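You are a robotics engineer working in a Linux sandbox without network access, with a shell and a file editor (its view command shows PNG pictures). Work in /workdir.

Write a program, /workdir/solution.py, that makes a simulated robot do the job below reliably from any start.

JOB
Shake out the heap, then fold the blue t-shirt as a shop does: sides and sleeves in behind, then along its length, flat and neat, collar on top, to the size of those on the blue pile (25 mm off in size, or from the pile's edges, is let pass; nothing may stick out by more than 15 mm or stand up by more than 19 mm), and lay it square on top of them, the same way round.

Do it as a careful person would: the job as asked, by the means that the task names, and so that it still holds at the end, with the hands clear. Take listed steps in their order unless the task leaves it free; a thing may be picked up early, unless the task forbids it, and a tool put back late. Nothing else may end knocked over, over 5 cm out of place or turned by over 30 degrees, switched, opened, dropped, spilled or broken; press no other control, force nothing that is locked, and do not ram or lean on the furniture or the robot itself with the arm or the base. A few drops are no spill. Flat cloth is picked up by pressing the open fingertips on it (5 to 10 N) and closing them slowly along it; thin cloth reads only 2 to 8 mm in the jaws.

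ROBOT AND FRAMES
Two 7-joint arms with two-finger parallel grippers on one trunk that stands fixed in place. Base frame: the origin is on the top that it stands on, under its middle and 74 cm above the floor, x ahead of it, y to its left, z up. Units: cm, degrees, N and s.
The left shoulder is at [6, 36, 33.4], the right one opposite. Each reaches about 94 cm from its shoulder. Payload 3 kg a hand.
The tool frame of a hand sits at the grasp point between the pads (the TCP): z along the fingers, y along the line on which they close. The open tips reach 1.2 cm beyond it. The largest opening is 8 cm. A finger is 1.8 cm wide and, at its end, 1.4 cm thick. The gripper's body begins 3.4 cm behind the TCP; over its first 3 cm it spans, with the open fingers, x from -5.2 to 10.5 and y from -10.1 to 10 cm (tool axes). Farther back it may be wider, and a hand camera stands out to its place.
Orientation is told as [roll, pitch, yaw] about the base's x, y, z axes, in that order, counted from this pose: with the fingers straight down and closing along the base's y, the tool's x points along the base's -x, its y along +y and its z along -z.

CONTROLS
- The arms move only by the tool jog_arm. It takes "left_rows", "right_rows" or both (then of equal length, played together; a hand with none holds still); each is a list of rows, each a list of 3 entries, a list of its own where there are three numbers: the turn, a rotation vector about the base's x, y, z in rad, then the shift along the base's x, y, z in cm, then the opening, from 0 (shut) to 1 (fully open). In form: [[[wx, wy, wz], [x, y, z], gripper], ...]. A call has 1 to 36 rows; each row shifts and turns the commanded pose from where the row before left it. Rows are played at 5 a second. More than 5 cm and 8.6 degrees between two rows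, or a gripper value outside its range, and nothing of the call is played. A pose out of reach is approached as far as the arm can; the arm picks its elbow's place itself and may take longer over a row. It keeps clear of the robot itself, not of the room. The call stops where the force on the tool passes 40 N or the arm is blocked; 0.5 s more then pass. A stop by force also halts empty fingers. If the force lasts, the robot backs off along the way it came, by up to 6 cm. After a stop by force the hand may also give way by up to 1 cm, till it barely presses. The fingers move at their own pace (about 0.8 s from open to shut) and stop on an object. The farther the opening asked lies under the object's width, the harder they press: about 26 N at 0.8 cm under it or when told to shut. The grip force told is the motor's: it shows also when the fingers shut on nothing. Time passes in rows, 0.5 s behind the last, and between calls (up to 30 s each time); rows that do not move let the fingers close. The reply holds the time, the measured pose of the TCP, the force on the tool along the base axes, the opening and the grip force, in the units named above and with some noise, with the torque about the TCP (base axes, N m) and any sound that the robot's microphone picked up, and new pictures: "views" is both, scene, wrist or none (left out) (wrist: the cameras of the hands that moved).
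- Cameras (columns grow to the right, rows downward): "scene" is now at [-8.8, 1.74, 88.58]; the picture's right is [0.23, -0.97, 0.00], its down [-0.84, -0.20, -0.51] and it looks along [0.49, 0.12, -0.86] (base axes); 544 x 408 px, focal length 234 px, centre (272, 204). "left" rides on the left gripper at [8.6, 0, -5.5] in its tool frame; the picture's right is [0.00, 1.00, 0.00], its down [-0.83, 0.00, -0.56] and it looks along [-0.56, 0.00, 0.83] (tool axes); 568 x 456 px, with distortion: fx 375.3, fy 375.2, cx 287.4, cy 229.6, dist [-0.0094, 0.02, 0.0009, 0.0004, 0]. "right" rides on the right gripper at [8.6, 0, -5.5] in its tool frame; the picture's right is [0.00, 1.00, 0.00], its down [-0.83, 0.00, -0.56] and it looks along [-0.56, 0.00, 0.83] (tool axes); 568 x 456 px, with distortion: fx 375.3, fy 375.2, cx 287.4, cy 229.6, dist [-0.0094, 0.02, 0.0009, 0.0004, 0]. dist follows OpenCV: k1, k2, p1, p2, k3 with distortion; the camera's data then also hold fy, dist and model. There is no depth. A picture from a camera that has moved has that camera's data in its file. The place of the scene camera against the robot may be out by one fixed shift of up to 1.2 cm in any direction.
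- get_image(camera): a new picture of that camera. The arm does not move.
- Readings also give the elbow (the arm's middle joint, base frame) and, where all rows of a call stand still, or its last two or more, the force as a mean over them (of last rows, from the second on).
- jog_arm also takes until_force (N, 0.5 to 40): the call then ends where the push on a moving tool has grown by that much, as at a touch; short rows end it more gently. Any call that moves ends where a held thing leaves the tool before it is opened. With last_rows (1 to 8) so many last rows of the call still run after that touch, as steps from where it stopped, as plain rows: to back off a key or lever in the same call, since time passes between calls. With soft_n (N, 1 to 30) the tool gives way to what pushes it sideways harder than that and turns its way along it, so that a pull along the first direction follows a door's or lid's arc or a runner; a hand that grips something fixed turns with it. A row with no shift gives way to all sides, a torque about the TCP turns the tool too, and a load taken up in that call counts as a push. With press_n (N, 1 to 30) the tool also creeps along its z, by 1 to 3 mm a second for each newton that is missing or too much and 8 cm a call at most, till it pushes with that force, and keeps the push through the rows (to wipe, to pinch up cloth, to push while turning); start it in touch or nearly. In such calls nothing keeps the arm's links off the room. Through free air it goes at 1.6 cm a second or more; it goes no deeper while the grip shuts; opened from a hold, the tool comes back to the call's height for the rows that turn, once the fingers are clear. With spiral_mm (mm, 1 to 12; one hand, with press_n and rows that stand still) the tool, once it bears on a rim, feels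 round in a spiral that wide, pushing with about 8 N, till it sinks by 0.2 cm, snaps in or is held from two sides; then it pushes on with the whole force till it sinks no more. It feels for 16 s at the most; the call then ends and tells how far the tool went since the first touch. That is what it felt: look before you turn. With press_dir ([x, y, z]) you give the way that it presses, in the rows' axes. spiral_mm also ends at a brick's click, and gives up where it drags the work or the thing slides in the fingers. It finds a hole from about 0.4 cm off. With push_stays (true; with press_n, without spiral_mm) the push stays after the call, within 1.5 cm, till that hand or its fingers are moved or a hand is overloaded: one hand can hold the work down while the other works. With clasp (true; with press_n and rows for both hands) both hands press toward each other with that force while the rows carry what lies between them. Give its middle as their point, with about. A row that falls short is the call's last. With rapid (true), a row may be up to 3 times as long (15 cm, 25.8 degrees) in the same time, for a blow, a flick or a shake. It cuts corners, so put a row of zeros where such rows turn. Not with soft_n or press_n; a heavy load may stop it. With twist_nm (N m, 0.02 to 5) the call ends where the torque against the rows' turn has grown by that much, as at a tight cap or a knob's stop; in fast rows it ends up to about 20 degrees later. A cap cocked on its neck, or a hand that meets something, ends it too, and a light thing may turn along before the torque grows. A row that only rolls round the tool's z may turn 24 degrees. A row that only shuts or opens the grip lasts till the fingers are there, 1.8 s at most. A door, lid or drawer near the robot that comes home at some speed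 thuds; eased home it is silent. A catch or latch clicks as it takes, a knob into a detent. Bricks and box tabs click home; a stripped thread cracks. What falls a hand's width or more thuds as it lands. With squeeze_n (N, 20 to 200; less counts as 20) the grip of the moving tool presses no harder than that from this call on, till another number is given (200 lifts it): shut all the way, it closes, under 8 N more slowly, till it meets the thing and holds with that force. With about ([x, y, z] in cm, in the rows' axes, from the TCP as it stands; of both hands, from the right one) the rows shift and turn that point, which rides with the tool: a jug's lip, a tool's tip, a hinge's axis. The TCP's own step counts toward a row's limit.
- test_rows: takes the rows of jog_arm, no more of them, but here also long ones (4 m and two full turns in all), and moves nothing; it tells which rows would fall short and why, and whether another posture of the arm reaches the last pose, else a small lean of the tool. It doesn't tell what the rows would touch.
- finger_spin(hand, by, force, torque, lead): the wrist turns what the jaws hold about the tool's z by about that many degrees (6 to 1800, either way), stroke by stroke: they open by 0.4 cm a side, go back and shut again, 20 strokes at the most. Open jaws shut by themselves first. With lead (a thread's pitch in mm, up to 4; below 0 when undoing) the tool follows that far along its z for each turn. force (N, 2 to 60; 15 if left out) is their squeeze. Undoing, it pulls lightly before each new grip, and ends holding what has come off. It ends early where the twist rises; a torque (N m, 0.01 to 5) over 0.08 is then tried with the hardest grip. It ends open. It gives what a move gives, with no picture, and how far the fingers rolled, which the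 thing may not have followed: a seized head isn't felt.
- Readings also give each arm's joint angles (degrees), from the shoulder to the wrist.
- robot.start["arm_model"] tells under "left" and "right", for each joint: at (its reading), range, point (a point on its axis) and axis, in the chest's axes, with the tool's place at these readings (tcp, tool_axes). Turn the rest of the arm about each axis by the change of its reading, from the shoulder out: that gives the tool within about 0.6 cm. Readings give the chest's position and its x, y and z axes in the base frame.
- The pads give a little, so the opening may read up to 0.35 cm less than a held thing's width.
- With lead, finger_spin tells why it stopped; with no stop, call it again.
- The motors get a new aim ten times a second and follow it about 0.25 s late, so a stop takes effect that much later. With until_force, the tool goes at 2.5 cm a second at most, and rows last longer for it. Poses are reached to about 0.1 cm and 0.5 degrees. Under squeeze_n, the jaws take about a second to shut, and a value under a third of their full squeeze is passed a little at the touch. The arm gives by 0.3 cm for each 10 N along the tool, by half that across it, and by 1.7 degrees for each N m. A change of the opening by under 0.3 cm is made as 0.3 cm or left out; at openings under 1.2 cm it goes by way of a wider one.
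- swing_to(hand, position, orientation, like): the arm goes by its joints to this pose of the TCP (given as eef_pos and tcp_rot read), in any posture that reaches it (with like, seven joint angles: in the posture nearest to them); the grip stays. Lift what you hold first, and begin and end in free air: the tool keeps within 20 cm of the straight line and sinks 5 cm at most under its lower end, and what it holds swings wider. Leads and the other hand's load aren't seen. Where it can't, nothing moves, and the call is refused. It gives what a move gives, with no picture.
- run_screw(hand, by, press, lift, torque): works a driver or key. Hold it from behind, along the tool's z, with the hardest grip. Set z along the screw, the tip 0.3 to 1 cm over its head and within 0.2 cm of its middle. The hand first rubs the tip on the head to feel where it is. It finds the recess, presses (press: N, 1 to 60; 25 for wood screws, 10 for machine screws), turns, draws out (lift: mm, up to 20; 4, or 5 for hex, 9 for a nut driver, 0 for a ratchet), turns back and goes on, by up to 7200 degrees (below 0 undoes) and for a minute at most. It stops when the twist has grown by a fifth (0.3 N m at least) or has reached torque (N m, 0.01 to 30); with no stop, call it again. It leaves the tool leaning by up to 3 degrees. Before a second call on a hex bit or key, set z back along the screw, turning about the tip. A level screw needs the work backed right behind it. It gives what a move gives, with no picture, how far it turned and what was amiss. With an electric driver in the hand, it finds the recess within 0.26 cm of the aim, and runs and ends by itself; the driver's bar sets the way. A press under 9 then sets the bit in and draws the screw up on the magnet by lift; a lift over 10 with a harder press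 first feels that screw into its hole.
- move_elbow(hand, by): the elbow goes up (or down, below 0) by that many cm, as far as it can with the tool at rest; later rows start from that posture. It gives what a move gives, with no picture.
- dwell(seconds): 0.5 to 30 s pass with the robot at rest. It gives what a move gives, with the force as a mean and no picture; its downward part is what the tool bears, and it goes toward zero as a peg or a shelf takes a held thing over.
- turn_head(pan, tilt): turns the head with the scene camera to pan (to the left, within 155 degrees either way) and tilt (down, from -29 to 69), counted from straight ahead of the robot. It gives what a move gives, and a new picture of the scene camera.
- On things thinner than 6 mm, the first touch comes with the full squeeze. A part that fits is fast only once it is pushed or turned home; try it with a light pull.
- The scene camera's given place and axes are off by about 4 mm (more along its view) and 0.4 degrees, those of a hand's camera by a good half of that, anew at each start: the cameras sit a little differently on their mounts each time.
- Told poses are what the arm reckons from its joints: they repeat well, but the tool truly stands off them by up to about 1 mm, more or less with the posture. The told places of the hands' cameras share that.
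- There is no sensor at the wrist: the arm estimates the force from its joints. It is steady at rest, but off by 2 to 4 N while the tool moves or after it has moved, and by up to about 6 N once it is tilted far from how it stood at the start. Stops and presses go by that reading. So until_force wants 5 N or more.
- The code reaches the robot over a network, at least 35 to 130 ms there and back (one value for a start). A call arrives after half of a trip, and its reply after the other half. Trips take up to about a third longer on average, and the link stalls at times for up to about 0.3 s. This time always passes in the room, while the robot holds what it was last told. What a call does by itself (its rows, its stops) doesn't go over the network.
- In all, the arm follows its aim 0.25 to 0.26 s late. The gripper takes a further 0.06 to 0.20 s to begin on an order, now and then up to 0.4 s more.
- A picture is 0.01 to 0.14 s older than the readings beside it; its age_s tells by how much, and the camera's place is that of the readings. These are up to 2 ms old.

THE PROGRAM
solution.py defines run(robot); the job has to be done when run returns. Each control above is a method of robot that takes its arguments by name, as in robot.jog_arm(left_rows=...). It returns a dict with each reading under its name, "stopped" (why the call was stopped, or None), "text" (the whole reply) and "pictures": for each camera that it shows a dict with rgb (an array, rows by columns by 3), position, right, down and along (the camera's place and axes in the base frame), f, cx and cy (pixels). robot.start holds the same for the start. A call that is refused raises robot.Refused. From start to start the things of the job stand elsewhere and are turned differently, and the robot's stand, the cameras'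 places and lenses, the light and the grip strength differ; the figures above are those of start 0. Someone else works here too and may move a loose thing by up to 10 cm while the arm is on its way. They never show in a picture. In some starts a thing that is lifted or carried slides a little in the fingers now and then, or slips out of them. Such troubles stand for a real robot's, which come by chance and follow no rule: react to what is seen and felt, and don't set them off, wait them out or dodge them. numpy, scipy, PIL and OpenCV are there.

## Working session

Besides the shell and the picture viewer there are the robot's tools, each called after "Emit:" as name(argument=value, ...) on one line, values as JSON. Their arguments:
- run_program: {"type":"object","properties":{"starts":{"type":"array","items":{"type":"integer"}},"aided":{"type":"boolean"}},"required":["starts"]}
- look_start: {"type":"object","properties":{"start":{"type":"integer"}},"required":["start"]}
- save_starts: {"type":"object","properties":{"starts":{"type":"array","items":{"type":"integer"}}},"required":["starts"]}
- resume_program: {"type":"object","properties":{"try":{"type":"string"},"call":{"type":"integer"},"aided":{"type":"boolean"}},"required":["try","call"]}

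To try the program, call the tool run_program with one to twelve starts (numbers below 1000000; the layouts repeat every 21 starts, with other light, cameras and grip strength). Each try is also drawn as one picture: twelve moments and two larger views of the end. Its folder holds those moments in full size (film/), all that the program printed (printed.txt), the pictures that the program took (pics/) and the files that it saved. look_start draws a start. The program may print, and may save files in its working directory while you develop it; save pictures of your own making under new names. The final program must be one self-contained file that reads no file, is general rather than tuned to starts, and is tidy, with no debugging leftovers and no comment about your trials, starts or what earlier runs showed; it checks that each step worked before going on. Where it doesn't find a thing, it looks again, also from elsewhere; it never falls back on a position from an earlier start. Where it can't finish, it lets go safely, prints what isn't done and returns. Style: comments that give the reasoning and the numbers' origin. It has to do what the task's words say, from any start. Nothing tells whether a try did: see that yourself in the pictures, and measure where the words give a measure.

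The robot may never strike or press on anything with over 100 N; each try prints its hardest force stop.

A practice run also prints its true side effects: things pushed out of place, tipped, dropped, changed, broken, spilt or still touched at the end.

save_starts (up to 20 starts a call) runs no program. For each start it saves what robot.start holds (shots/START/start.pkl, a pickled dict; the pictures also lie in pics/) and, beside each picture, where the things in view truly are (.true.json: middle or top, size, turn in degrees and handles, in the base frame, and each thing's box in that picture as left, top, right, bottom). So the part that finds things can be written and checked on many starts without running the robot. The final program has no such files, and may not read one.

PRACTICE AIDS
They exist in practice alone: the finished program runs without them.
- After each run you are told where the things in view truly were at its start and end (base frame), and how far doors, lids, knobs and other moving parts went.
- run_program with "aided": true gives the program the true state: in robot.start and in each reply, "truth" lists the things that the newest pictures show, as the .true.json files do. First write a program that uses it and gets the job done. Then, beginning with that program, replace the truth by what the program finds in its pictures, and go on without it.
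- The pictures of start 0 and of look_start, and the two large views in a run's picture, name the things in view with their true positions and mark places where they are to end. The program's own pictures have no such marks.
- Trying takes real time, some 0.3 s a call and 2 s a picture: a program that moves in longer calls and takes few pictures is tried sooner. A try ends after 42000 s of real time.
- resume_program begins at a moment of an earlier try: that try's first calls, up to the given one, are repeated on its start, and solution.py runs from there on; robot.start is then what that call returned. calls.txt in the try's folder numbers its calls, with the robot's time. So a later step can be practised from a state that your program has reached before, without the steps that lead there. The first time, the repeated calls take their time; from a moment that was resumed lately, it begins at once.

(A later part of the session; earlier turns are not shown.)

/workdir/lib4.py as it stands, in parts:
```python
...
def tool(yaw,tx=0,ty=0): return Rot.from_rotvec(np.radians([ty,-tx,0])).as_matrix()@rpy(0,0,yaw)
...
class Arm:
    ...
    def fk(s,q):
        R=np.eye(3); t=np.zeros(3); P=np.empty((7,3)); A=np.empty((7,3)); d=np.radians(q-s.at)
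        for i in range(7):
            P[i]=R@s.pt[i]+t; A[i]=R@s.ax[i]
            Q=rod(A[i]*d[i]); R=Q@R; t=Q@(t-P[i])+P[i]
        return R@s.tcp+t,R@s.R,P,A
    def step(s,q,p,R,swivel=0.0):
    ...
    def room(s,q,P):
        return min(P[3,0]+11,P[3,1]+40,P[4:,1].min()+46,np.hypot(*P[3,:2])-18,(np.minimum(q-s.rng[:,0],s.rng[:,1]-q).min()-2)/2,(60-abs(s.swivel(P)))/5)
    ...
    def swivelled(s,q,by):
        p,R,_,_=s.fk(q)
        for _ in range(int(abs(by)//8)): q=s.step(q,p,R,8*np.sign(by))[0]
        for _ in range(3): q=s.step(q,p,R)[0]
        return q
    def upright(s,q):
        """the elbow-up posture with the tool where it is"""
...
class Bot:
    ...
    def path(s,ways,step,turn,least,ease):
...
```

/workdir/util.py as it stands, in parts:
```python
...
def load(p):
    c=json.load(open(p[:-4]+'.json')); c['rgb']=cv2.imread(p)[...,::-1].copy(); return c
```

```bash
cd /workdir && cat exp8.py
```

```text
def corner(P,tip,r=6):
    d=tip-P[np.linalg.norm(P-tip,axis=1)<r].mean(0); return d/np.linalg.norm(d)
def held(b):
    T=truth(b)
    if T is not None: say('  held',{h:(int(np.argmin(np.linalg.norm(T[:4]-b.pos(h),axis=1))),float(np.linalg.norm(T[:4]-b.pos(h),axis=1).min().round(1))) for h in SG},'t',b.st['time'])
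def holding(b,h): return b.grip[h]==0 and b.st[h+'_opening']>0.12
def overview(b):
    b.move(left=[([48,20,30],up('left',-10),1),([43,0,51],tool(-3,-28,-7),1)],right=[([50,-33,22],up('right',-10),1),([50,-38,26],up('right',-10),1)],views='both',**FAST); truth(b)
    return b.st['pictures']['left']
def first(b):
    b.move(left=([48,12,42],rpy(0,34,0),1),right=([47,-33,36],tool(45),1),views='wrist',**FAST)
    P=shirt_pts(b,b.st['pictures']['left'],1.0); c=P.mean(0)
    tip=P[np.argmax(np.linalg.norm(P-c,axis=1))]; d=corner(P,tip,7)
    yaw=near_yaw(heading(d)+90,45); g=tip-2.2*d
    say('first',tip,round(yaw))
    b.move(left=([47,38,40],tool(-90),1),right=([40,-12,28],tool(yaw),1),**FAST)
    b.move(right=([*g,20],tool(yaw),1),**FAST)
    pinch(b,{'right':([*g,1.45],tool(yaw))})
def tail(b,h='right'):
    s=SG[h]; o=OTHER[h]; p=b.pos(h); mid=0 if h=='right' else -10
    b.move(**{h:[([max(p[0],36),p[1]*0.7,max(p[2],35)],None,0),([46,mid-s*10,80],tool(-s*90,10,-s*65),0)],o:[(None,None,1),([47,-s*33,36],tool(s*90),1)]},**FAST)
    shake(b,[h],n=2,views='scene'); truth(b); holds(b,[h])
    b.move(**{h:[([46,mid+s*38,40],tool(-s*90,-10,-s*10),0)],o:[([46,mid-s*18,30],tool(s*90,0,-s*10),1)]},views='both'); truth(b)
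    P=shirt_pts(b,b.st['pictures'][o]); P=P[P[:,0]<56]
    tip=P[np.argmax(-s*P[:,1])]; d=corner(P,tip,7); yaw=near_yaw(heading(d),s*90)
    say('tail',tip,round(yaw))
    pinch(b,{o:([*(tip-2.2*d),1.3],tool(yaw))}); held(b)
def stretch(b,limit,force=5):
    w=b.pos('left')[1]-b.pos('right')[1]
    b.move(**both(lambda h:(b.pos(h)+[0,SG[h]*(limit-w)/2,0],None,0)),until_force=force,step=0.5,ease=False)
    holds(b); return b.pos('left')[1]-b.pos('right')[1]
def profile(b):
    c=b.st['pictures']['scene']; L,R=b.pos('left'),b.pos('right')
    u=np.linspace(0,1,101); d=np.arange(0,80,0.5)
    P=L+(R-L)*u[None,:,None]-d[:,None,None]*np.array([0,0,1.])
    m=blue(c['rgb']); M=sample(c,filled(m),P)&(P[...,2]>-3)
    l,n=ndi.label(M)
    if not n: raise Failed('nothing hangs')
    M=l==1+np.argmax(ndi.sum(M,l,range(1,n+1)))
    depth=np.array([d[M[:,k]].max() if M[:,k].any() else 0 for k in range(101)])
    inner=ndi.binary_erosion(M,iterations=4)
    return depth,np.mean(~sample(c,m,P)[inner])
def hang(b):
    at=lambda h,w,lead=0:[47,-3+SG[h]*w/2,60+(lead if h=='right' else 0)]
    w=np.linalg.norm(b.pos('left')-b.pos('right'))
    b.move(**both(lambda h:(at(h,w),up(h,-12,20),0)),rapid=True,step=7,turn=14)
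    span=stretch(b,80); lead=b.lead if span<60 else 0
    w=np.sqrt(span**2-lead**2)-(1.5 if lead else 3)
    b.move(**both(lambda h:(at(h,w,lead),None,0)))
    shake(b,SG,n=2,a=11,views='scene'); held(b); holds(b)
    depth,printed=profile(b); D=lambda a,z:np.median(depth[a:z])
    if span>60:
        if D(20,30)>36 and D(70,80)>36: kind='sleeves'
        elif min(D(18,26),D(74,82))<28: kind='diagonal' if D(18,26)<D(74,82) else 'sleeve left'
        else: kind='other'
    elif span>46 and depth.max()>56:
        if depth.argmax()>60 and 33<D(12,30)<52: kind='side'
        elif depth.argmax()<55: kind='sleeve left'
        else: kind='other'
    else: kind='other'
    say('hang',kind,'span %.1f print %.3f'%(span,printed),depth[5::10].astype(int),depth.max(),depth.argmax())
    return kind,printed>0.008,depth
def regrasp(b,h,toward,depth,y_look):
    y=both(lambda k:b.pos(k)[1]-SG[k]); s=SG[h]; x=25 if h=='right' else 29
    b.move(**both(lambda k:[([x,y[k],depth+4],up(k,-42,10),0),([x+3,y[k],depth-3],up(k,-42,10),0),([50,y[k],depth+x-49],up(k,-15,10),0)]),views='scene'); truth(b); holds(b)
    b.move(**{h:[(None,None,1),(b.pos(h)+[0,0,8],None,1),([36,y_look,32],tool(-s*80,-20,s*14),1)]},views='both',**FAST); T=truth(b)
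    P=shirt_pts(b,b.st['pictures'][h]); tip=P[np.argmax(P@toward)]
    d=corner(P,tip); yaw=(heading(d)+s*45+45)%90-45-s*45
    say('regrasp',h,tip,round(yaw))
    pinch(b,{h:([*(tip-2.2*d),1.3],tool(yaw))}); held(b)
def spread(b):
    last='left'
    for _ in range(b.rounds):
        try:
            hands=[h for h in SG if holding(b,h)]
            if not hands: first(b); continue
            if len(hands)==1: tail(b,hands[0]); last=OTHER[hands[0]]; continue
            kind,printed,depth=hang(b)
            if kind=='side' and printed: return
            if kind=='side': regrasp(b,'left',[-1,1],np.median(depth[10:30]),18); last='left'
            elif kind=='sleeves': regrasp(b,'left',[-1,1 if printed else -1],np.median(depth[30:70]),18 if printed else -12); last='left'
            elif kind=='other': b.move(**{OTHER[last]:(None,None,1)})
            else: regrasp(b,'right',[-1,0.6 if kind=='diagonal' else -0.3],depth.max(),0 if kind=='diagonal' else -8); last='right'
        except Failed as e: say('again:',e)
    raise Failed('not spread')
def lay_face_up(b):
    y=both(lambda h:b.pos(h)[1]); L={'left':0,'right':b.lead}
    b.move(**both(lambda h:[([25,y[h],57+L[h]],up(h,-40,10),0),([25,y[h],32+L[h]],up(h,-42,5),0),([25+L[h]*0.5,y[h],25+L[h]*0.5],up(h,-42,5),0),([40+L[h],y[h],10],up(h,-30),0),([48+L[h],y[h],3],up(h,-25),0)]),views='scene'); truth(b); holds(b)
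    tip=b.pos('right')[0]
    b.move(**both(lambda h:[(None,None,0.5),(b.pos(h)+[2,0,3],None,0.5),(b.pos(h)+[3,0,12],None,0.5)]))
    return tip
def fold_line(b,tip,flap=10.0):
    P=shirt_pts(b,overview(b),0.3)
    far=P[:,0]>38; hem_y=np.max(P[far][:,1])
    ys=hem_y-np.arange(5,18,1.0); seam=np.median([P[np.abs(P[:,1]-v)<0.3][:,0].max() for v in ys])
    x={'left':seam-flap,'right':tip-22.2}
    ends=both(lambda h:np.array([x[h],SG[h]*np.max(SG[h]*P[np.abs(P[:,0]-x[h])<0.8][:,1])]))
    say('seam %.1f'%seam,'line',ends['right'],ends['left'])
    return ends
def let_go(b,out):
    P=both(b.pos)
    b.move(**both(lambda h:[(None,None,0.35),(P[h]+np.r_[out[h]*2.5,0.3],None,0.35),(P[h]+np.r_[out[h]*5,1.5],None,0.35),(P[h]+np.r_[out[h]*5,12],None,0.35)]),ease=False)
def tuck(b,ends,width=27):
    across=b.kind in (0,3); op=(0.7,0.7,0.6,0.58)[b.kind]; inset=(1.6,2.0,0.9,1.6)[b.kind]
    R=lambda h,tx=0:up(h,tx) if across else tool(0,tx)
    pts=both(lambda h:ends[h]-[0,SG[h]*inset])
    b.move(**both(lambda h:([*pts[h],22],R(h),op)),**FAST)
    pinch(b,both(lambda h:([*pts[h],1.2],R(h))),open_=op,views='wrist',scoop=both(lambda h:np.array([0,-SG[h]*2.4])) if b.kind==2 else None)
    truth(b); say('line pinch',b.kind,b.st['left_opening'],b.st['right_opening'])
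    w=np.linalg.norm(b.pos('left')-b.pos('right')); y=both(lambda h:-7+SG[h]*w/2)
    xb=53-width; g=op*4-1.2 if across else -0.8
    b.move(**both(lambda h:[([42,y[h],25],R(h,-10),0),([xb+23,y[h],53],R(h,-5),0)]))
    down=lambda h:[([xb+9,y[h],38-g],R(h,-25),0),([xb-2,y[h],width-g],R(h,-40),0)]
    back=lambda h:[([xb+4,y[h],width-6-g],R(h,-40),0),([xb+width-6-g,y[h],6],R(h,-30),0),([xb+width-g,y[h],2.4],R(h,-30),0)]
    y=both(lambda h:-7+SG[h]*(30 if across else 32))
    b.prepare(**both(lambda h:[([xb+23,y[h],53],None,0)]+down(h)+back(h)))
    w=stretch(b,64)-0.7; y=both(lambda h:-7+SG[h]*w/2)
    b.move(**both(lambda h:([xb+23,y[h],51],None,0)),views='scene'); truth(b); holds(b)
    say('line span %.1f'%w,b.st['left_wrist_force'],b.st['right_wrist_force'])
    b.move(**both(down),views='scene'); truth(b)
    b.move(**both(back),views='both'); truth(b); holds(b)
    let_go(b,both(lambda h:np.array([1.,0]) if across else np.array([0.,SG[h]])))
def strip(b):
    P=shirt_pts(b,overview(b),0.6); y0,y1=P[:,1].min(),P[:,1].max()
    X=lambda v:(float(P[np.abs(P[:,1]-v)<0.5][:,0].min()),float(P[np.abs(P[:,1]-v)<0.5][:,0].max()))
    say('strip y %.1f %.1f'%(y0,y1),'x',[X(v) for v in np.linspace(y0+5,y1-4,7)],'top',top_z(b))
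    yf=y0+34.3
    return yf,X(yf)
def top_z(b): return [t['top_z'] for t in b.st.get('truth') or [] if 'own_corners' in t]
def halve(b,yf,xs):
    X={'left':xs[0]+1.6,'right':xs[1]-1.6}; w=X['right']-X['left']; xc=(X['right']+X['left'])/2
    Y={'left':0,'right':180}; OUT={'left':5,'right':20}
    def at(h,c,z,a,lean=0,w=w,more=0):
        d=unit(a); t=SG[h]*(OUT[h]+(more if h=='right' else 0))*d-lean*unit(a+90)
        return ([*(np.array(c)-SG[h]*w/2*d),z],tool(Y[h]+a,*t),0)
    b.move(left=([X['left']+6,yf+8,26],tool(0,-5),b.op),right=([X['right'],yf-22,24],tool(140,-10),b.op),**FAST)
    b.move(right=([X['right'],yf-4,18],tool(180,-OUT['right']),b.op),**FAST)
    pinch(b,both(lambda h:at(h,(xc,yf),1.4,0)[:2]),open_=b.op,views='wrist')
    truth(b); say('middle pinch',b.op,b.st['left_opening'],b.st['right_opening'],'w %.1f'%w)
    w2=w+b.pull
    b.move(**both(lambda h:[at(h,(xc,yf),12,0),at(h,(43,yf),38,0,0,w2)]),views='scene'); truth(b); holds(b)
    b.move(**both(lambda h:[at(h,(43,yf+a/6),39+a/30,-a,a/4,w2) for a in (22,45,68,90)]),views='scene'); truth(b)
    return lambda h,c,z,a,lean,more=0:at(h,c,z,a,lean,w2,more)
def lay_packet(b,at,r):
    g=b.op*4-1.2; hang=34.3-g; end=r.length/2-g; a0=end-hang-1.5; a=r.a-90; Z=PILE_TOP
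    b.move(**both(lambda h:at(h,r.at(-2,0),Z+hang+5,a,25)),views='scene'); truth(b)
    b.move(**both(lambda h:[at(h,r.at(a0+1,0),Z+hang+3,a,40),at(h,r.at(a0+1,0),Z+hang,a,40)]),views='scene'); truth(b)
    b.move(**both(lambda h:[at(h,r.at(a0+5,0),Z+hang-3.5,a,40),at(h,r.at(end-7,0),Z+8,a,30 if h=='left' else 15,6),at(h,r.at(end,0),Z+3,a,30 if h=='left' else 10,8)]),views='both'); truth(b); holds(b)
    P=both(b.pos); u=np.r_[r.u,0]; R=b.rot('right')
    b.move(**both(lambda h:[(None,None,0.35),(P[h]+u*2.5+[0,0,0.3],b.rot(h),0.35),(P[h]+u*5+[0,0,1.5],b.rot(h),0.35),(P[h]+u*5+[0,-3,12],b.rot(h),0.35)]))
    b.move(right=([50,-15,30],up('right'),1),**FAST)
def run(robot):
    b=Bot(robot); b.pile=None
    v=STARTS.get(int(round(b.pos('left')[0]*100)),0)
    b.kind=v%4; b.lead=16 if v//4==1 else 10; b.op=(0.7,0.85)[v//2%2]; b.pull=(0.5,1.5)[v%2]; b.rounds=8
    say('variant',b.kind,b.lead,b.op,b.pull)
    try:
        b.call('turn_head',pan=0,tilt=55)
        home=b.pile=look_pile(b,(35,55))
        spread(b)
        tuck(b,fold_line(b,lay_face_up(b)))
        s=strip(b)
        b.pile=bring(b,home,Rect((38,42),min(home.a/2,0)),2.0)
        lay_packet(b,halve(b,*s),b.pile)
        now=look_pile(b,b.pile.c,6.5); say('top',top_z(b)); truth(b)
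    except Failed as e: say('FAILED',e)
```

```bash
cd /workdir && cat pile2.py && cat res2.py && cat /tmp/d10.py && cat mock.py
```

```text
PILE_TOP=4.7
class Rect:
    def __init__(s,c,a,length=35.2,width=27.5):
        s.c,s.a,s.length,s.width=np.array(c,float),a,length,width; s.u,s.v=unit(a),unit(a+90)
    def at(s,along,across): return s.c+s.u*along+s.v*across
    def moved(s,c,a): return Rect(c,a,s.length,s.width)
    def __repr__(s): return 'Rect(%.1f %.1f a=%.1f %.1fx%.1f)'%(*s.c,s.a,s.length,s.width)
def rect_of(P,ref=0):
    a=(cv2.minAreaRect(P.astype(np.float32))[2]-ref+45)%90-45+ref
    U,V=P@unit(a),P@unit(a+90)
    return Rect(unit(a)*(U.min()+U.max())/2+unit(a+90)*(V.min()+V.max())/2,a,np.ptp(U),np.ptp(V))
def things(b):
    say('    ',[(t['name'][:5],t['centre'],t['yaw']) for t in b.st.get('truth') or [] if 'own_corners' not in t])
def fit_outline(m,guess):
    D=(ndi.distance_transform_edt(m)-ndi.distance_transform_edt(~m))*RES
    L,W=guess.length/2,guess.width/2; t=np.linspace(0,1,14)
    edge=np.r_[np.c_[-L+6+(2*L-7)*t,W+0*t],np.c_[-L+6+(2*L-7)*t,-W+0*t],np.c_[L+0*t,(W-1)*(2*t-1)]]
    inner=np.array([(x,y) for x in np.linspace(-L+6,L-2,4) for y in np.linspace(-W+2,W-2,4)])
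    Q=np.r_[edge,inner]; best=np.r_[guess.c,guess.a]
    for reach,cap in ((12,3),(2,1.5),(0.5,0.8)):
        g=np.linspace(-reach,reach,13); T=best+np.stack(np.meshgrid(g,g,2.5*g),-1).reshape(-1,3)
        co,si=np.cos(np.radians(T[:,2:])),np.sin(np.radians(T[:,2:]))
        X,Y=T[:,:1]+co*Q[:,0]-si*Q[:,1],T[:,1:2]+si*Q[:,0]+co*Q[:,1]
        d=ndi.map_coordinates(D,[(GX[0,0]-X)/RES,(GY[0,0]-Y)/RES],order=1,mode='nearest')
        d[:,len(edge):]=np.minimum(d[:,len(edge):],0)
        cost=np.minimum(np.abs(d),cap).mean(1)/cap; best=T[cost.argmin()]
    return guess.moved(best[:2],best[2]),cost.min()
def look_down(b,at,z=45):
    b.move(left=([at[0]+9,at[1],z],rpy(0,34,0),1),views='wrist',**FAST)
    return b.st['pictures']['left']
def look_pile(b,guess,z=PILE_TOP):
    r,misfit=fit_outline(topmask(look_down(b,guess.c),z),guess)
    say('pile',r,'misfit %.2f'%misfit); things(b)
    return r
def push(b,now,goal,face):
    """face: direction of the push in the pile's frame: 0 on the collar end, 90 on the right side, 180 on the fold, -90 on the left side"""
    half,other=(now.length/2-0.5,now.width/2) if face%180==0 else (now.width/2,now.length/2-0.5)
    turn=goal.a-now.a; mid=Rect(now.c,now.a+face+turn/2)
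    ahead=(goal.c-now.c)@mid.u; aside=np.clip((goal.c-now.c)@mid.v,-0.45*ahead,0.45*ahead)
    turn=np.clip(turn,-4*ahead,4*ahead)
    spot=np.clip(-(132*np.radians(turn)+half*aside)/ahead,5.5-other,other-5.5)
    lean=10 if face in (-90,180) else 38
    def hand(t,gap,z):
        r=Rect(Rect(now.c,now.a+face+turn*t/2).at(ahead*t,aside*t),now.a+face+turn*t)
        return ([*r.at(-half-gap-(1.1 if lean<30 else 2.05),spot),z],tool(yaw+turn*t,*(lean*r.u)),1)
    yaw={-90:-92,90:-92,180:-2,0:-182}[face]+now.a
    say('push face %d ahead %.1f aside %.1f turn %.1f spot %.1f'%(face,ahead,aside,turn,spot))
    b.move(left=hand(0,2.5,17),ease=False,**FAST)
    b.move(left=hand(0,2.5,1.7),ease=False,step=3)
    b.move(left=[hand(t,0,1.7) for t in np.linspace(0,1,7)],step=1.5,ease=False,views='scene')
    b.move(left=[hand(1,1,2.0),hand(1,1,7),hand(1,-2,17)],ease=face==-90)
    return now.moved(Rect(now.c,now.a+face+turn/2).at(ahead,aside),now.a+turn)
def survey(b,c,z=38):
    for dy in (-7,7): look_down(b,(c[0],c[1]+dy),z)
    truth(b); return b.st['pictures']['left']
PARK=([50,-36,24],up('right',-10),1)
def pair(line,w,spread=(5,20)):
    def at(h,s,z,lean=0,more=0,out=None):
        o=spread[h=='right'] if out is None else out
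        return ([*line.at(s,SG[h]*(w+more)/2),z],tool(line.a-90+180*(h=='right'),*(-SG[h]*o*line.v+lean*line.u)),0)
    return at
def take_across(b,at,s,op,z=1.4):
    p=at('right',s,18)[0]
    b.move(left=(np.array(at('left',s,26)[0])+[5,8,0],tool(0,-5),op),right=([p[0],min(p[1],-8)-14,24],tool(140,-10),op),**FAST)
    b.move(right=(p,tool(180,-20),op),**FAST)
    pinch(b,both(lambda h:at(h,s,z)[:2]),open_=op,views='wrist'); truth(b)
    say('pinch',b.st['left_opening'],b.st['right_opening'])
def drop(b,u,op=0.5):
    P=both(b.pos); R=both(b.rot); u=np.r_[u,0]
    b.move(**both(lambda h:[(None,None,op),(None,None,op),(P[h]+u*1+[0,0,4],R[h],op),(P[h]+u*1+[0,0,12],R[h],op)]),ease=False)
    b.move(right=([52,-15,24],tool(150,-10),1),**FAST); b.move(right=PARK,**FAST)
def outline(b,c,z):
    P=shirt_pts(b,c,z); y0,y1=P[:,1].min(),P[:,1].max()
    X=lambda v:(float(P[np.abs(P[:,1]-v)<0.5][:,0].min()),float(P[np.abs(P[:,1]-v)<0.5][:,0].max()))
    say('outline y %.1f %.1f'%(y0,y1),'x',[X(v) for v in np.linspace(y0+5,y1-2,5)],'top',top_z(b))
    return y1,X(y1-3)
def park(b,yf,xs):
    at=pair(Rect((np.mean(xs),0),90),xs[1]-xs[0]-3.2)
    take_across(b,at,yf,0.85)
    L={'left':-1,'right':0}
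    b.move(**both(lambda h:[at(h,yf,6,0,0.6),at(h,yf-22,24,30*L[h],1)]),views='scene'); truth(b); holds(b)
    b.move(**both(lambda h:[at(h,yf-10,7,-15,1),at(h,yf-4.5,2.8,-15,1)])); truth(b)
    drop(b,unit(90))
def turn_in(b,home,goal):
    mid=home.moved(goal.c+[7,13],35)
    now=look_pile(b,push(b,home,mid,-90))
    return look_pile(b,push(b,now,goal,180))
def turn_out(b,now,home):
    mid=home.moved(now.c+[7,13],35)
    now=look_pile(b,push(b,now,mid,0),6.5)
    return look_pile(b,push(b,now,home,90),6.5)
def climb(b,y1,xs,r,H=15,op=0.65):
    w=xs[1]-xs[0]-3.2; at=pair(Rect((np.mean(xs),0),90),w); s=y1+0.4-op*4
    take_across(b,at,s,op,1.6)
    on=pair(r,w); end=r.length/2-3
    b.move(**both(lambda h:[at(h,s+1,6,0,0.6),on(h,-20,H,-10,1)]),views='scene'); truth(b); holds(b)
    b.move(**both(lambda h:on(h,-8,H,-10,1)),step=3,views='scene'); truth(b)
    b.move(**both(lambda h:on(h,4,H,-5,1,None if h=='left' else 10)),step=3,views='scene'); truth(b)
    b.move(**both(lambda h:on(h,end,PILE_TOP+3,-20 if h=='left' else 5,1,8 if h=='left' else 3)),step=3,views='both'); truth(b); holds(b)
    drop(b,r.u)
def run(robot):
    b=Bot(robot); home=b.pile=Rect((35.1,51.9),1.7,35.3,27.6)
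    try:
        park(b,-7.7,(28.0,52.5))
        y1,xs=outline(b,look_down(b,(40,-12)),2.0); truth(b)
        b.pile=r=turn_in(b,home,home.moved((np.mean(xs)+0.5,y1+20),90))
        climb(b,y1,xs,r)
        b.pile=None; outline(b,survey(b,r.c,43),7.0); things(b)
        turn_out(b,r,home)
        outline(b,survey(b,home.c,43),7.0); things(b)
    except Failed as e: say('FAILED',e)
import sys; sys.path.insert(0,'/workdir')
import os; os.chdir('/tmp')
from mock import Mock
exec(open('/workdir/solution.py').read()); ARM_START=None
def blob(x0,x1,y0,y1):
    X,Y=np.meshgrid(np.arange(x0,x1,.25),np.arange(y0,y1,.25)); return np.stack([X.ravel(),Y.ravel()],1)
m=Mock(quiet=len(sys.argv)>1); b=Bot(m); m.quiet,q=True,m.quiet; overview(b); m.start=m.state(); m.quiet=q
shirt_pts=lambda *a,**k:blob(28,53,-43,-8.5)
fit_outline=lambda m,g:(g,0)
run(m)
"""Kinematic dry run: checks a program's moves for reach, elbow place and row limits."""
import numpy as np, pickle, copy
from kin import *
class Refused(Exception): pass
def segdist(a,b,c,d):
    t=np.linspace(0,1,9)[:,None]; return np.linalg.norm((a+(b-a)*t)[:,None]-(c+(d-c)*t)[None],axis=2).min()
class Mock:
    Refused=Refused
    def __init__(s,st=None,quiet=False):
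        s.start=st or pickle.load(open('/workdir/shots/0/start.pkl','rb')); s.t=0; s.quiet=quiet
        s.q={h:np.array(s.start[h+'_joint angles'],float) for h in ARM}
        s.g={h:s.start[h+'_opening']/8 for h in ARM}
    def state(s):
        r=dict(s.start); r['time']=s.t; r['stopped']=None; r['text']=''
        for h,a in ARM.items():
            p,R,P,_=a.fk(s.q[h]); r[h+'_eef_pos']=np.round(p,1).tolist(); r[h+'_tcp_rot']=np.round(to_rpy(R),1).tolist(); r[h+'_opening']=max(0.4,s.g[h]*8); r[h+'_joint angles']=s.q[h].tolist(); r[h+'_elbow']=P[3].tolist()
        return r
    def gap(s):
        S={}
        for h,a in ARM.items():
            p,R,P,_=a.fk(s.q[h]); z=R[:,2]; y=R[:,1]; x=R[:,0]
            S[h]=[(P[3],P[4],6),(P[4],P[6],6.5),(P[6],p-z*10,5),(p-z*7-y*7.5,p-z*7+y*7.5,3.2),(p-z*7,p-z*6+x*8.6,2.5),(p-z*3,p,1.5),(P[1],P[3],7),(P[0]*[1,1,0],P[0],8.5)]
        return min(segdist(a,b,c,d)-r-t for a,b,r in S['left'] for c,d,t in S['right'])
    def jog_arm(s,left_rows=None,right_rows=None,rapid=False,**k):
        R_={h:r for h,r in(('left',left_rows),('right',right_rows)) if r is not None}
        cur={h:ARM[h].fk(s.q[h])[:2] for h in R_}; worst={h:0 for h in R_}; E={h:[] for h in R_}; Q={h:[] for h in R_}; gap=99
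        n=len(left_rows or right_rows); assert 1<=n<=36 and all(len(r)==n for r in R_.values())
        for i in range(n):
            for h,rows in R_.items():
                w,d,g=rows[i]; p,R=cur[h]
                assert np.linalg.norm(d)<=5*(3 if rapid else 1) and np.degrees(np.linalg.norm(w))<=8.6*(3 if rapid else 1) and 0<=g<=1
                p=p+d; R=Rot.from_rotvec(w).as_matrix()@R; s.g[h]=g; cur[h]=(p,R)
                s.q[h],e,er,P=ARM[h].ik(s.q[h],p,R); worst[h]=max(worst[h],e,er/3); E[h]+=[P[3],P[4]]; Q[h].append(s.q[h])
            gap=min(gap,s.gap())
        for h in R_:
            e=np.array(E[h]); q=np.array(Q[h])
            flags=('SHORT %.1f '%worst[h] if worst[h]>0.3 else '')+('WALL ' if e[:,0].min()<-12 or e[::2,1].min()<-40.5 or e[:,1].min()<-46 else '')+('GAP %.1f '%gap if gap<3 else '')+('Q6 ' if q[:,5].min()<-10 else '')
            if flags or not s.quiet: print('   t=%.0f'%s.t,h,np.round(cur[h][0]),'q',np.round(s.q[h]).astype(int),'min x %.0f min y %.0f q4 %.0f'%(e[:,0].min(),e[:,1].min(),q[:,3].max()),flags)
        s.t+=0.2*n+0.6
        return s.state()
    def swing_to(s,hand,position,orientation,like=None):
        if not s.quiet: print('   swing',hand,np.round(np.array(like)).astype(int))
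        s.q[hand]=ARM[hand].ik(like,np.array(position),rpy(*orientation))[0]; s.t+=1.5; return s.state()
    def move_elbow(s,hand,by): s.t+=1; return s.state()
    def test_rows(s,**k): return {'text':''}
    def get_image(s,camera): return s.state()
    def turn_head(s,**k): s.t+=1.3; return s.state()
    def dwell(s,seconds): s.t+=seconds; return s.state()
```

```bash
cd /workdir && cat kin.py | head -60; python3 - <<'E'
import pickle,json,glob,numpy as np
s=pickle.load(open('shots/0/start.pkl','rb'))
print(s['arm_model']['left']['range'])
for k in range(20):
    f=glob.glob(f'shots/{k}/pics/*scene.true.json')[0]
    T=json.load(open(f)); T=T if isinstance(T,list) else T.get('things',T)
    if k==0: print(json.dumps(T)[:2500])
    print(k,[(t['name'][:12],t.get('centre'),t.get('yaw')) for t in T if 'own_corners' not in t])
E
cat pile.py
```

```text
import numpy as np, pickle
from scipy.spatial.transform import Rotation as Rot
R0=np.diag([-1.,1.,-1.])
def rpy(r,p,y): return Rot.from_euler('xyz',[r,p,y],degrees=True).as_matrix()@R0
def to_rpy(R): return Rot.from_matrix(R@R0.T).as_euler('xyz',degrees=True)
S=pickle.load(open('/workdir/shots/0/start.pkl','rb'))
def rod(a,t):
    K=np.array([[0,-a[2],a[1]],[a[2],0,-a[0]],[-a[1],a[0],0]]); return np.eye(3)+np.sin(t)*K+(1-np.cos(t))*K@K
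class Arm:
    def __init__(s,h):
        m=S['arm_model'][h]; s.h=h
        s.at=np.array(m['at']); s.rng=np.array(m['range']); s.pt=np.array(m['point'])+[0,0,33.4]
        s.ax=np.array(m['axis']); s.ax/=np.linalg.norm(s.ax,axis=1)[:,None]
        s.tcp=np.array(m['tcp'])+[0,0,33.4]; s.R=np.array(m['tool_axes']).T
    def fk(s,q):
        R=np.eye(3); t=np.zeros(3); P=[];A=[]
        for i in range(7):
            p=R@s.pt[i]+t; a=R@s.ax[i]; P.append(p);A.append(a)
            Q=rod(a,np.radians(q[i]-s.at[i])); R=Q@R; t=Q@(t-p)+p
        return R@s.tcp+t,R@s.R,np.array(P),np.array(A)
    def ik(s,q,p,R,it=30,null=0.0):
        q=np.array(q,float)
        for _ in range(it):
            x,Q,P,A=s.fk(q)
            e=np.r_[(p-x)/100,Rot.from_matrix(R@Q.T).as_rotvec()*0.3]
            if np.linalg.norm(e)<1e-4 and not null: break
            J=np.vstack([np.cross(A,(x-P)/100).T,A.T*0.3])
            Ji=J.T@np.linalg.inv(J@J.T+1e-4*np.eye(6))
            d=Ji@e
            if null: d+=(np.eye(7)-Ji@J)@(np.radians(np.array([0,0,0,120,0,60,0])-q))*null
            d*=min(1,0.2/np.abs(d).max())
            q=np.clip(q+np.degrees(d),s.rng[:,0],s.rng[:,1])
        x,Q,P,A=s.fk(q)
        return q,np.linalg.norm(p-x),np.degrees(Rot.from_matrix(R@Q.T).magnitude()),P
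    def go(s,q,p,R,null=0.0):
        x,Q,_,_=s.fk(q); p=np.array(p,float); w=Rot.from_matrix(R@Q.T).as_rotvec()
        n=int(max(np.linalg.norm(p-x)/4,np.linalg.norm(w)/0.12))+1
        for k in range(1,n+1):
            q,e,er,P=s.ik(q,x+(p-x)*k/n,Rot.from_rotvec(w*k/n).as_matrix()@Q,it=8 if k<n else 40,null=null)
        return q,e,er,P
ARM={h:Arm(h) for h in('left','right')}
if __name__=='__main__':
    np.set_printoptions(precision=1,suppress=True,linewidth=200)
    a=ARM['left']; print(a.fk([12.9, -39.5, 14.7, 116.1, -21.1, 49.2, 35.0])[0])
    for null in (0,0.05):
        q=a.at
        for p,o in [([45,55,45],(0,34,0)),([48,12,40],(0,34,0)),([45,10,20],(0,0,0)),([45,10,4.6],(0,0,0)),([45,10,40],(0,0,0)),([45,15,75],(0,-60,0))]:
            q,e,er,P=a.go(q,p,rpy(*o),null); print(q,round(e,2),P[3])
        b=ARM['right']; q=b.at
        for p,o in [([48,0,45],(0,34,0)),([45,-30,45],(0,0,0)),([37.86,-32.37,44.91],(8.8,-23.9,30.3))]:
            q,e,er,P=b.go(q,p,rpy(*o),null); print(q,round(e,2),P[3])
[[-164.0, 164.0], [-99.0, 99.0], [-164.0, 164.0], [6.0, 174.0], [-164.0, 164.0], [-33.0, 179.0], [-209.0, 119.0]]
[{"name": "blue t-shirt", "centre": [43.8, 10.8, 4.4], "corners": [[50.8, 19.9, 0.3], [29.2, 17.4, 0.7], [36.6, -0.1, 1.0], [51.3, 4.5, 6.1]], "top_z": 14.4, "own_corners": [[42.9, 20.2, 0.4], [45.6, 9.8, 0.2], [31.2, 18.9, 1.2], [49.7, 17.7, 0.1]], "lies_open": 0.12, "neck": [40.6, -0.1, 0.5], "box": [253, 171, 305, 227]}]
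0 []
1 []
2 []
3 []
4 []
5 []
6 []
7 []
8 []
9 []
10 []
11 []
12 []
13 []
14 []
15 []
16 []
17 []
18 []
19 []
PILE_TOP=4.7
class Rect:
    def __init__(s,c,a,length=35.2,width=27.5):
        s.c,s.a,s.length,s.width=np.array(c,float),a,length,width; s.u,s.v=unit(a),unit(a+90)
    def at(s,along,across): return s.c+s.u*along+s.v*across
    def __repr__(s): return 'Rect(%.1f %.1f a=%.1f %.1fx%.1f)'%(*s.c,s.a,s.length,s.width)
def rect_of(P):
    a=(cv2.minAreaRect(P.astype(np.float32))[2]+45)%90-45
    U,V=P@unit(a),P@unit(a+90)
    return Rect(unit(a)*(U.min()+U.max())/2+unit(a+90)*(V.min()+V.max())/2,a,np.ptp(U),np.ptp(V))
def things(b):
    say('    ',[(t['name'][:5],t['centre'],t['yaw']) for t in b.st.get('truth') or [] if 'own_corners' not in t])
def look_pile(b,near,z=PILE_TOP):
    b.move(left=([near[0]+9,near[1],45],rpy(0,34,0),1),views='wrist',**FAST)
    c=b.st['pictures']['left']
    found=[r for r,P in ((rect_of(P),P) for P in blobs(topmask(c,z))) if len(P)*RES**2>0.8*r.length*r.width and 22<r.width<r.length<42]
    if not found: raise Failed('no pile')
    r=min(found,key=lambda r:np.linalg.norm(r.c-near)); say('pile',r); things(b)
    return r
def push(b,now,goal):
    side=1 if (goal.c-now.c)@now.v<0 else -1
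    turn=goal.a-now.a; mid=Rect(now.c,now.a+turn/2)
    across=(goal.c-now.c)@mid.v; along=np.clip((goal.c-now.c)@mid.u,-0.45*abs(across),0.45*abs(across))
    turn=np.clip(turn,-2.5*abs(across),2.5*abs(across))
    spot=np.clip(1+(132*np.radians(turn)+side*14*along)/across,-9,11)
    lean=20 if side>0 else 38
    def hand(t,gap,z):
        m=Rect(now.c,now.a+turn*t/2); r=Rect(m.at(along*t,across*t),now.a+turn*t)
        return ([*r.at(spot,side*((15.2 if side>0 else 15.8)+gap)),z],tool(-92+r.a,*(-side*lean*r.v)),1)
    say('push side %d along %.1f across %.1f turn %.1f spot %.1f'%(side,along,across,turn,spot))
    b.move(left=hand(0,2.5,16),ease=False,**FAST)
    b.move(left=hand(0,2.5,1.7),ease=False,step=3)
    b.move(left=[hand(0,0,1.7)]+[hand(t,0,1.7) for t in (0.25,0.5,0.75,1)],step=1.5,ease=False,views='scene')
    b.move(left=[hand(1,3,2.0),(hand(1,5,16)[0]+np.array([10,0,0]),tool(-90,-15),1)],ease=False)
def bring(b,now,goal,tol,z=PILE_TOP):
    for _ in range(3):
        if abs((goal.c-now.c)@now.v)<tol: break
        push(b,now,goal); now=look_pile(b,goal.c,z)
    return now
```

View /workdir/start0/pics/000_scene.png

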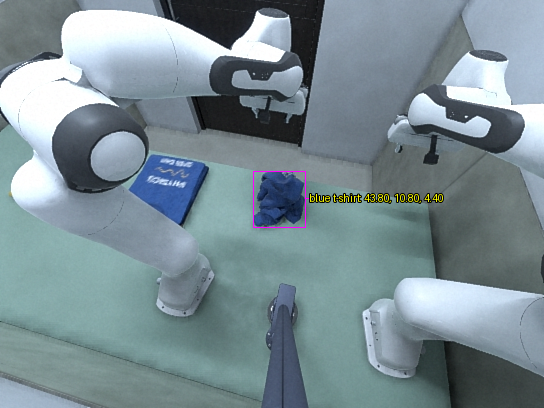

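```bash
cd /workdir && ls runs | tr '\n' ' ' | tail -c 600; echo; grep -h -A1 -E "^pile|^push" runs/014_start3/printed.txt | cut -c1-260 | head -20; for d in runs/014_*; do echo $d $(grep -m1 -A1 "^pile" $d/printed.txt | tr '\n' ' ' | cut -c1-250); done; tail -30 runs/014_start3/printed.txt | cut -c1-300
```

```text
8_start1 008_start2 008_start3 009_start0 009_start1 009_start10 009_start11 009_start2 009_start3 009_start4 009_start5 009_start6 009_start7 009_start8 009_start9 010_start0 010_start1 010_start10 010_start11 010_start2 010_start3 010_start4 010_start5 010_start6 010_start7 010_start8 010_start9 011_start2 012_start4 013_start0 013_start1 013_start10 013_start11 013_start2 013_start3 013_start4 013_start5 013_start6 013_start7 013_start8 013_start9 014_start0 014_start1 014_start10 014_start11 014_start2 014_start3 014_start4 014_start5 014_start6 014_start7 014_start8 014_start9 015_start3 
pile Rect(35.1 51.9 a=1.7 35.3x27.6)
     [('folde', [35.3, 51.8, 3.7], 92.0), ('folde', [34.7, 51.3, 1.7], 89.0)]
--
push side 1 along 2.8 across -9.9 turn -1.7 spot -2.5
pile Rect(38.0 42.0 a=1.2 35.3x27.6)
     [('folde', [38.2, 42.3, 3.7], 91.0), ('folde', [37.6, 41.9, 1.7], 89.0)]
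--
pile Rect(38.1 41.2 a=2.7 34.8x32.2)
     [('folde', [38.2, 42.3, 3.7], 91.0), ('folde', [37.6, 41.9, 1.7], 89.0)]
runs/014_start0 pile Rect(35.1 59.6 a=0.7 35.0x27.5) [('folde', [35.1, 60.3, 3.7], 92.0), ('folde', [34.5, 59.8, 1.7], 89.0)]
runs/014_start1 pile Rect(34.9 62.0 a=4.4 35.0x27.5) [('folde', [34.9, 62.1, 3.7], 95.0), ('folde', [34.5, 61.2, 1.7], 93.0)]
runs/014_start10 pile Rect(35.1 48.8 a=0.0 35.2x27.5) [('folde', [35.2, 48.2, 3.7], 89.0), ('folde', [34.7, 48.0, 1.7], 87.0)]
runs/014_start11 pile Rect(32.4 62.4 a=-12.5 35.5x27.8) [('folde', [32.3, 62.8, 3.7], 78.0)]
runs/014_start2 pile Rect(34.4 57.2 a=2.9 35.1x27.5) [('folde', [34.3, 57.1, 3.7], 93.0), ('folde', [34.0, 56.5, 1.7], 91.0)]
runs/014_start3 pile Rect(35.1 51.9 a=1.7 35.3x27.6) [('folde', [35.3, 51.8, 3.7], 92.0), ('folde', [34.7, 51.3, 1.7], 89.0)]
runs/014_start4 pile Rect(33.4 56.4 a=-5.6 34.8x27.2) [('folde', [33.0, 56.6, 3.7], 84.0), ('folde', [32.5, 56.8, 1.7], 82.0)]
runs/014_start5 pile Rect(33.5 59.0 a=-4.8 35.2x27.6) [('folde', [32.9, 58.9, 3.7], 86.0), ('folde', [32.4, 59.1, 1.7], 83.0)]
runs/014_start6 pile Rect(33.4 59.5 a=7.0 35.4x27.8) [('folde', [33.2, 59.8, 3.7], 98.0), ('folde', [32.9, 58.6, 1.7], 95.0)]
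runs/014_start7 pile Rect(33.9 57.3 a=3.2 35.6x27.9) [('folde', [33.6, 57.3, 3.7], 94.0), ('folde', [33.2, 56.6, 1.7], 91.0)]
runs/014_start8 pile Rect(32.3 59.7 a=14.0 35.0x27.6) [('folde', [31.9, 59.4, 3.7], 105.0), ('folde', [31.8, 58.7, 1.7], 102.0)]
runs/014_start9 pile Rect(32.4 61.6 a=8.9 35.3x27.7) [('folde', [32.0, 61.4, 3.7], 100.0)]
variant 3 10 0.85 1.5
pile Rect(35.1 51.9 a=1.7 35.3x27.6)
     [('folde', [35.3, 51.8, 3.7], 92.0), ('folde', [34.7, 51.3, 1.7], 89.0)]
first [29.25 17.25] 59
tail [48.75  2.  ] -87
  held {'left': (0, 1.6), 'right': (2, 2.1)} t 28.0
  held {'left': (0, 1.7), 'right': (2, 2.1)} t 37.6
hang diagonal span 67.1 print 0.000 [ 5 15 23 49 49 49 49 47 45 36] 49.5 51
regrasp right [20.   8.5] 62
  held {'left': (0, 1.7), 'right': (3, 1.7)} t 50.9
  held {'left': (0, 1.7), 'right': (3, 1.7)} t 63.5
hang side span 55.0 print 0.043 [40 41 43 46 47 49 52 67 64 54] 68.0 77
seam 52.0 line [ 35.81 -35.  ] [42.   23.25]
line pinch 3 0.52 0.85
line span 63.2 [0.0, -2.6, -2.5] [1.7, 0.8, -0.2]
strip y -42.0 26.2 x [(28.25, 53.5), (28.0, 53.25), (27.75, 52.5), (28.0, 52.5), (28.0, 52.5), (28.0, 52.5), (28.25, 52.5)] top [3.4]
push side 1 along 2.8 across -9.9 turn -1.7 spot -2.5
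pile Rect(38.0 42.0 a=1.2 35.3x27.6)
     [('folde', [38.2, 42.3, 3.7], 91.0), ('folde', [37.6, 41.9, 1.7], 89.0)]
middle pinch 0.85 0.63 0.67 w 21.3
pile Rect(38.1 41.2 a=2.7 34.8x32.2)
     [('folde', [38.2, 42.3, 3.7], 91.0), ('folde', [37.6, 41.9, 1.7], 89.0)]
top [9.2]
```

```bash
cd /workdir && cat > /tmp/r1.py <<'E'
import sys; sys.path.insert(0,'/workdir')
import os,pickle; os.chdir('/tmp')
exec(open('/workdir/lib4.py').read())
st=pickle.load(open('/workdir/shots/0/start.pkl','rb'))
a=Arm(st,'left')
def solve(p,R):
    best=None
    for q0 in ([0,0,0,150,0,30,0],[0,10,0,150,0,10,90],[0,10,0,150,0,10,-90]):
        q=np.array(q0,float)
        for _ in range(60): q,P,e=a.step(q,p,R)
        if e>0.1: continue
        q=a.upright(q)
        for by in (0,16,-16,32,-32,48,-48):
            k=a.swivelled(q,by); x,Q,P,_=a.fk(k)
            if np.linalg.norm(x-p)>0.2: continue
            r=a.room(k,P)
            if best is None or r>best[0]: best=(round(r,1),by,np.round(k).astype(int).tolist())
    return best
for x in (28,30,32,34,36,38):
  for y in (36,46):
    for ty,tx in ((-10,0),(-20,0),(-38,0),(-20,-12),(-38,-12),(-38,-20)):
        print(x,y,ty,tx,solve(np.array([x,y,2.]),tool(-90,tx,ty)))
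E
python3 /tmp/r1.py
```

```text
28 36 -10 0 (np.float64(7.5), 48, [-39, 23, 14, 157, -142, -6, 26])
28 36 -20 0 (np.float64(1.4), -32, [-82, 31, 35, 169, -88, 4, -51])
28 36 -38 0 (np.float64(2.4), 48, [12, 15, -25, 167, 80, 44, -183])
28 36 -20 -12 (np.float64(1.8), 48, [29, 13, -27, 168, 66, 29, -154])
28 36 -38 -12 (np.float64(4.1), 48, [12, 17, -24, 164, 64, 46, -166])
28 36 -38 -20 (np.float64(5.6), 48, [11, 19, -23, 161, 54, 50, -156])
28 46 -10 0 (np.float64(2.3), -48, [-103, 27, 45, 167, -84, 14, -65])
28 46 -20 0 (np.float64(2.7), 48, [4, 13, -25, 167, 71, 26, -181])
28 46 -38 0 (np.float64(5.7), 48, [-10, 17, -24, 161, 58, 46, -181])
28 46 -20 -12 (np.float64(3.5), 48, [4, 14, -25, 165, 44, 29, -155])
28 46 -38 -12 (np.float64(7.5), 48, [-7, 20, -25, 157, 45, 49, -166])
28 46 -38 -20 (np.float64(9.1), 48, [-5, 22, -25, 154, 37, 53, -157])
30 36 -10 0 (np.float64(4.6), -32, [-38, 22, 44, 161, 112, -6, -198])
30 36 -20 0 (np.float64(2.4), -48, [-102, 44, 51, 167, -90, 22, -52])
30 36 -38 0 (np.float64(3.7), 48, [12, 16, -24, 165, 79, 44, -181])
30 36 -20 -12 (np.float64(3.1), 48, [27, 13, -26, 166, 63, 29, -151])
30 36 -38 -12 (np.float64(5.5), 48, [12, 18, -23, 161, 63, 47, -164])
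30 36 -38 -20 (np.float64(7.1), 48, [11, 20, -23, 158, 53, 51, -154])
30 46 -10 0 (np.float64(3.0), 48, [-14, 13, 2, 166, 74, 10, -176])
30 46 -20 0 (np.float64(3.9), 48, [4, 14, -23, 164, 70, 26, -178])
30 46 -38 0 (np.float64(6.9), 48, [-9, 18, -23, 158, 59, 47, -179])
30 46 -20 -12 (np.float64(4.9), 48, [5, 15, -25, 162, 44, 31, -153])
30 46 -38 -12 (np.float64(8.8), 48, [-6, 21, -24, 154, 45, 50, -164])
30 46 -38 -20 (np.float64(10.4), 48, [-11, 22, -19, 151, 35, 53, -154])
32 36 -10 0 (np.float64(2.9), -48, [-34, 20, 7, 166, -77, -7, -41])
32 36 -20 0 (np.float64(3.6), 48, [28, 14, -24, 165, 88, 25, -173])
32 36 -38 0 (np.float64(5.0), 48, [12, 17, -24, 162, 78, 45, -178])
32 36 -20 -12 (np.float64(4.5), 48, [26, 15, -25, 163, 61, 30, -149])
32 36 -38 -12 (np.float64(6.9), 48, [12, 19, -23, 158, 62, 48, -162])
32 36 -38 -20 (np.float64(8.6), 48, [11, 21, -23, 155, 53, 53, -153])
32 46 -10 0 (np.float64(4.0), 48, [-8, 14, -3, 164, 70, 11, -172])
32 46 -20 0 (np.float64(5.1), 48, [4, 15, -22, 162, 68, 27, -175])
32 46 -38 0 (np.float64(8.2), 48, [-8, 19, -23, 156, 59, 48, -177])
32 46 -20 -12 (np.float64(6.3), 48, [5, 16, -25, 159, 43, 32, -152])
32 46 -38 -12 (np.float64(10.2), 48, [-5, 22, -24, 152, 46, 52, -163])
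32 46 -38 -20 (np.float64(11.5), 16, [-25, 22, -5, 149, 29, 52, -148])
34 36 -10 0 (np.float64(4.8), 48, [15, 15, -4, 162, 86, 11, -165])
34 36 -20 0 (np.float64(4.9), 48, [26, 15, -22, 162, 85, 26, -170])
34 36 -38 0 (np.float64(6.4), 48, [12, 18, -23, 159, 77, 45, -176])
34 36 -20 -12 (np.float64(5.9), 48, [24, 16, -24, 160, 58, 31, -146])
34 36 -38 -12 (np.float64(8.3), 48, [11, 20, -22, 155, 61, 49, -160])
34 36 -38 -20 (np.float64(10.1), 48, [11, 22, -22, 152, 52, 54, -151])
34 46 -10 0 (np.float64(5.2), -48, [-89, 28, 44, 162, -68, 13, -69])
34 46 -20 0 (np.float64(6.3), 48, [4, 16, -22, 159, 66, 27, -172])
34 46 -38 0 (np.float64(9.4), 48, [-7, 21, -22, 153, 59, 48, -175])
34 46 -20 -12 (np.float64(7.8), 48, [6, 18, -24, 156, 43, 34, -150])
34 46 -38 -12 (np.float64(11.1), 48, [-18, 21, -11, 149, 41, 50, -158])
34 46 -38 -20 (np.float64(12.0), 16, [-30, 23, 0, 146, 28, 52, -145])
36 36 -10 0 (np.float64(5.7), 48, [14, 16, -4, 161, 80, 11, -159])
36 36 -20 0 (np.float64(6.2), 48, [24, 16, -21, 160, 82, 26, -167])
36 36 -38 0 (np.float64(7.7), 48, [12, 19, -22, 157, 76, 46, -174])
36 36 -20 -12 (np.float64(7.4), 48, [23, 17, -23, 157, 56, 33, -144])
36 36 -38 -12 (np.float64(9.8), 48, [11, 21, -22, 152, 60, 50, -158])
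36 36 -38 -20 (np.float64(11.2), 32, [-9, 22, -4, 150, 45, 50, -144])
36 46 -10 0 (np.float64(6.6), -48, [-89, 31, 46, 159, -67, 16, -69])
36 46 -20 0 (np.float64(7.6), 48, [4, 17, -21, 157, 64, 28, -169])
36 46 -38 0 (np.float64(10.5), 32, [-17, 20, -11, 151, 56, 46, -171])
36 46 -20 -12 (np.float64(9.3), 48, [6, 19, -24, 153, 42, 35, -148])
36 46 -38 -12 (np.float64(11.9), 32, [-27, 22, -2, 147, 37, 49, -153])
36 46 -38 -20 (np.float64(12.0), 16, [-28, 24, 0, 143, 28, 54, -144])
38 36 -10 0 (np.float64(6.8), 48, [14, 17, -5, 158, 74, 12, -154])
38 36 -20 0 (np.float64(7.5), 48, [22, 17, -19, 157, 79, 26, -164])
38 36 -38 0 (np.float64(9.2), 48, [11, 20, -21, 154, 75, 46, -171])
38 36 -20 -12 (np.float64(8.9), 48, [22, 19, -22, 154, 54, 34, -142])
38 36 -38 -12 (np.float64(11.1), 32, [0, 21, -11, 150, 56, 48, -154])
38 36 -38 -20 (np.float64(11.9), 16, [-11, 23, -1, 146, 43, 51, -142])
38 46 -10 0 (np.float64(7.6), 48, [1, 17, -11, 157, 60, 15, -159])
38 46 -20 0 (np.float64(9.0), 48, [4, 18, -20, 154, 63, 29, -166])
38 46 -38 0 (np.float64(11.6), 16, [-28, 21, 0, 149, 52, 44, -167])
38 46 -20 -12 (np.float64(10.7), 48, [1, 20, -19, 151, 39, 35, -145])
38 46 -38 -12 (np.float64(11.8), 32, [-25, 23, -2, 144, 38, 50, -152])
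38 46 -38 -20 (np.float64(12.0), 16, [-27, 26, 0, 140, 29, 55, -142])
```

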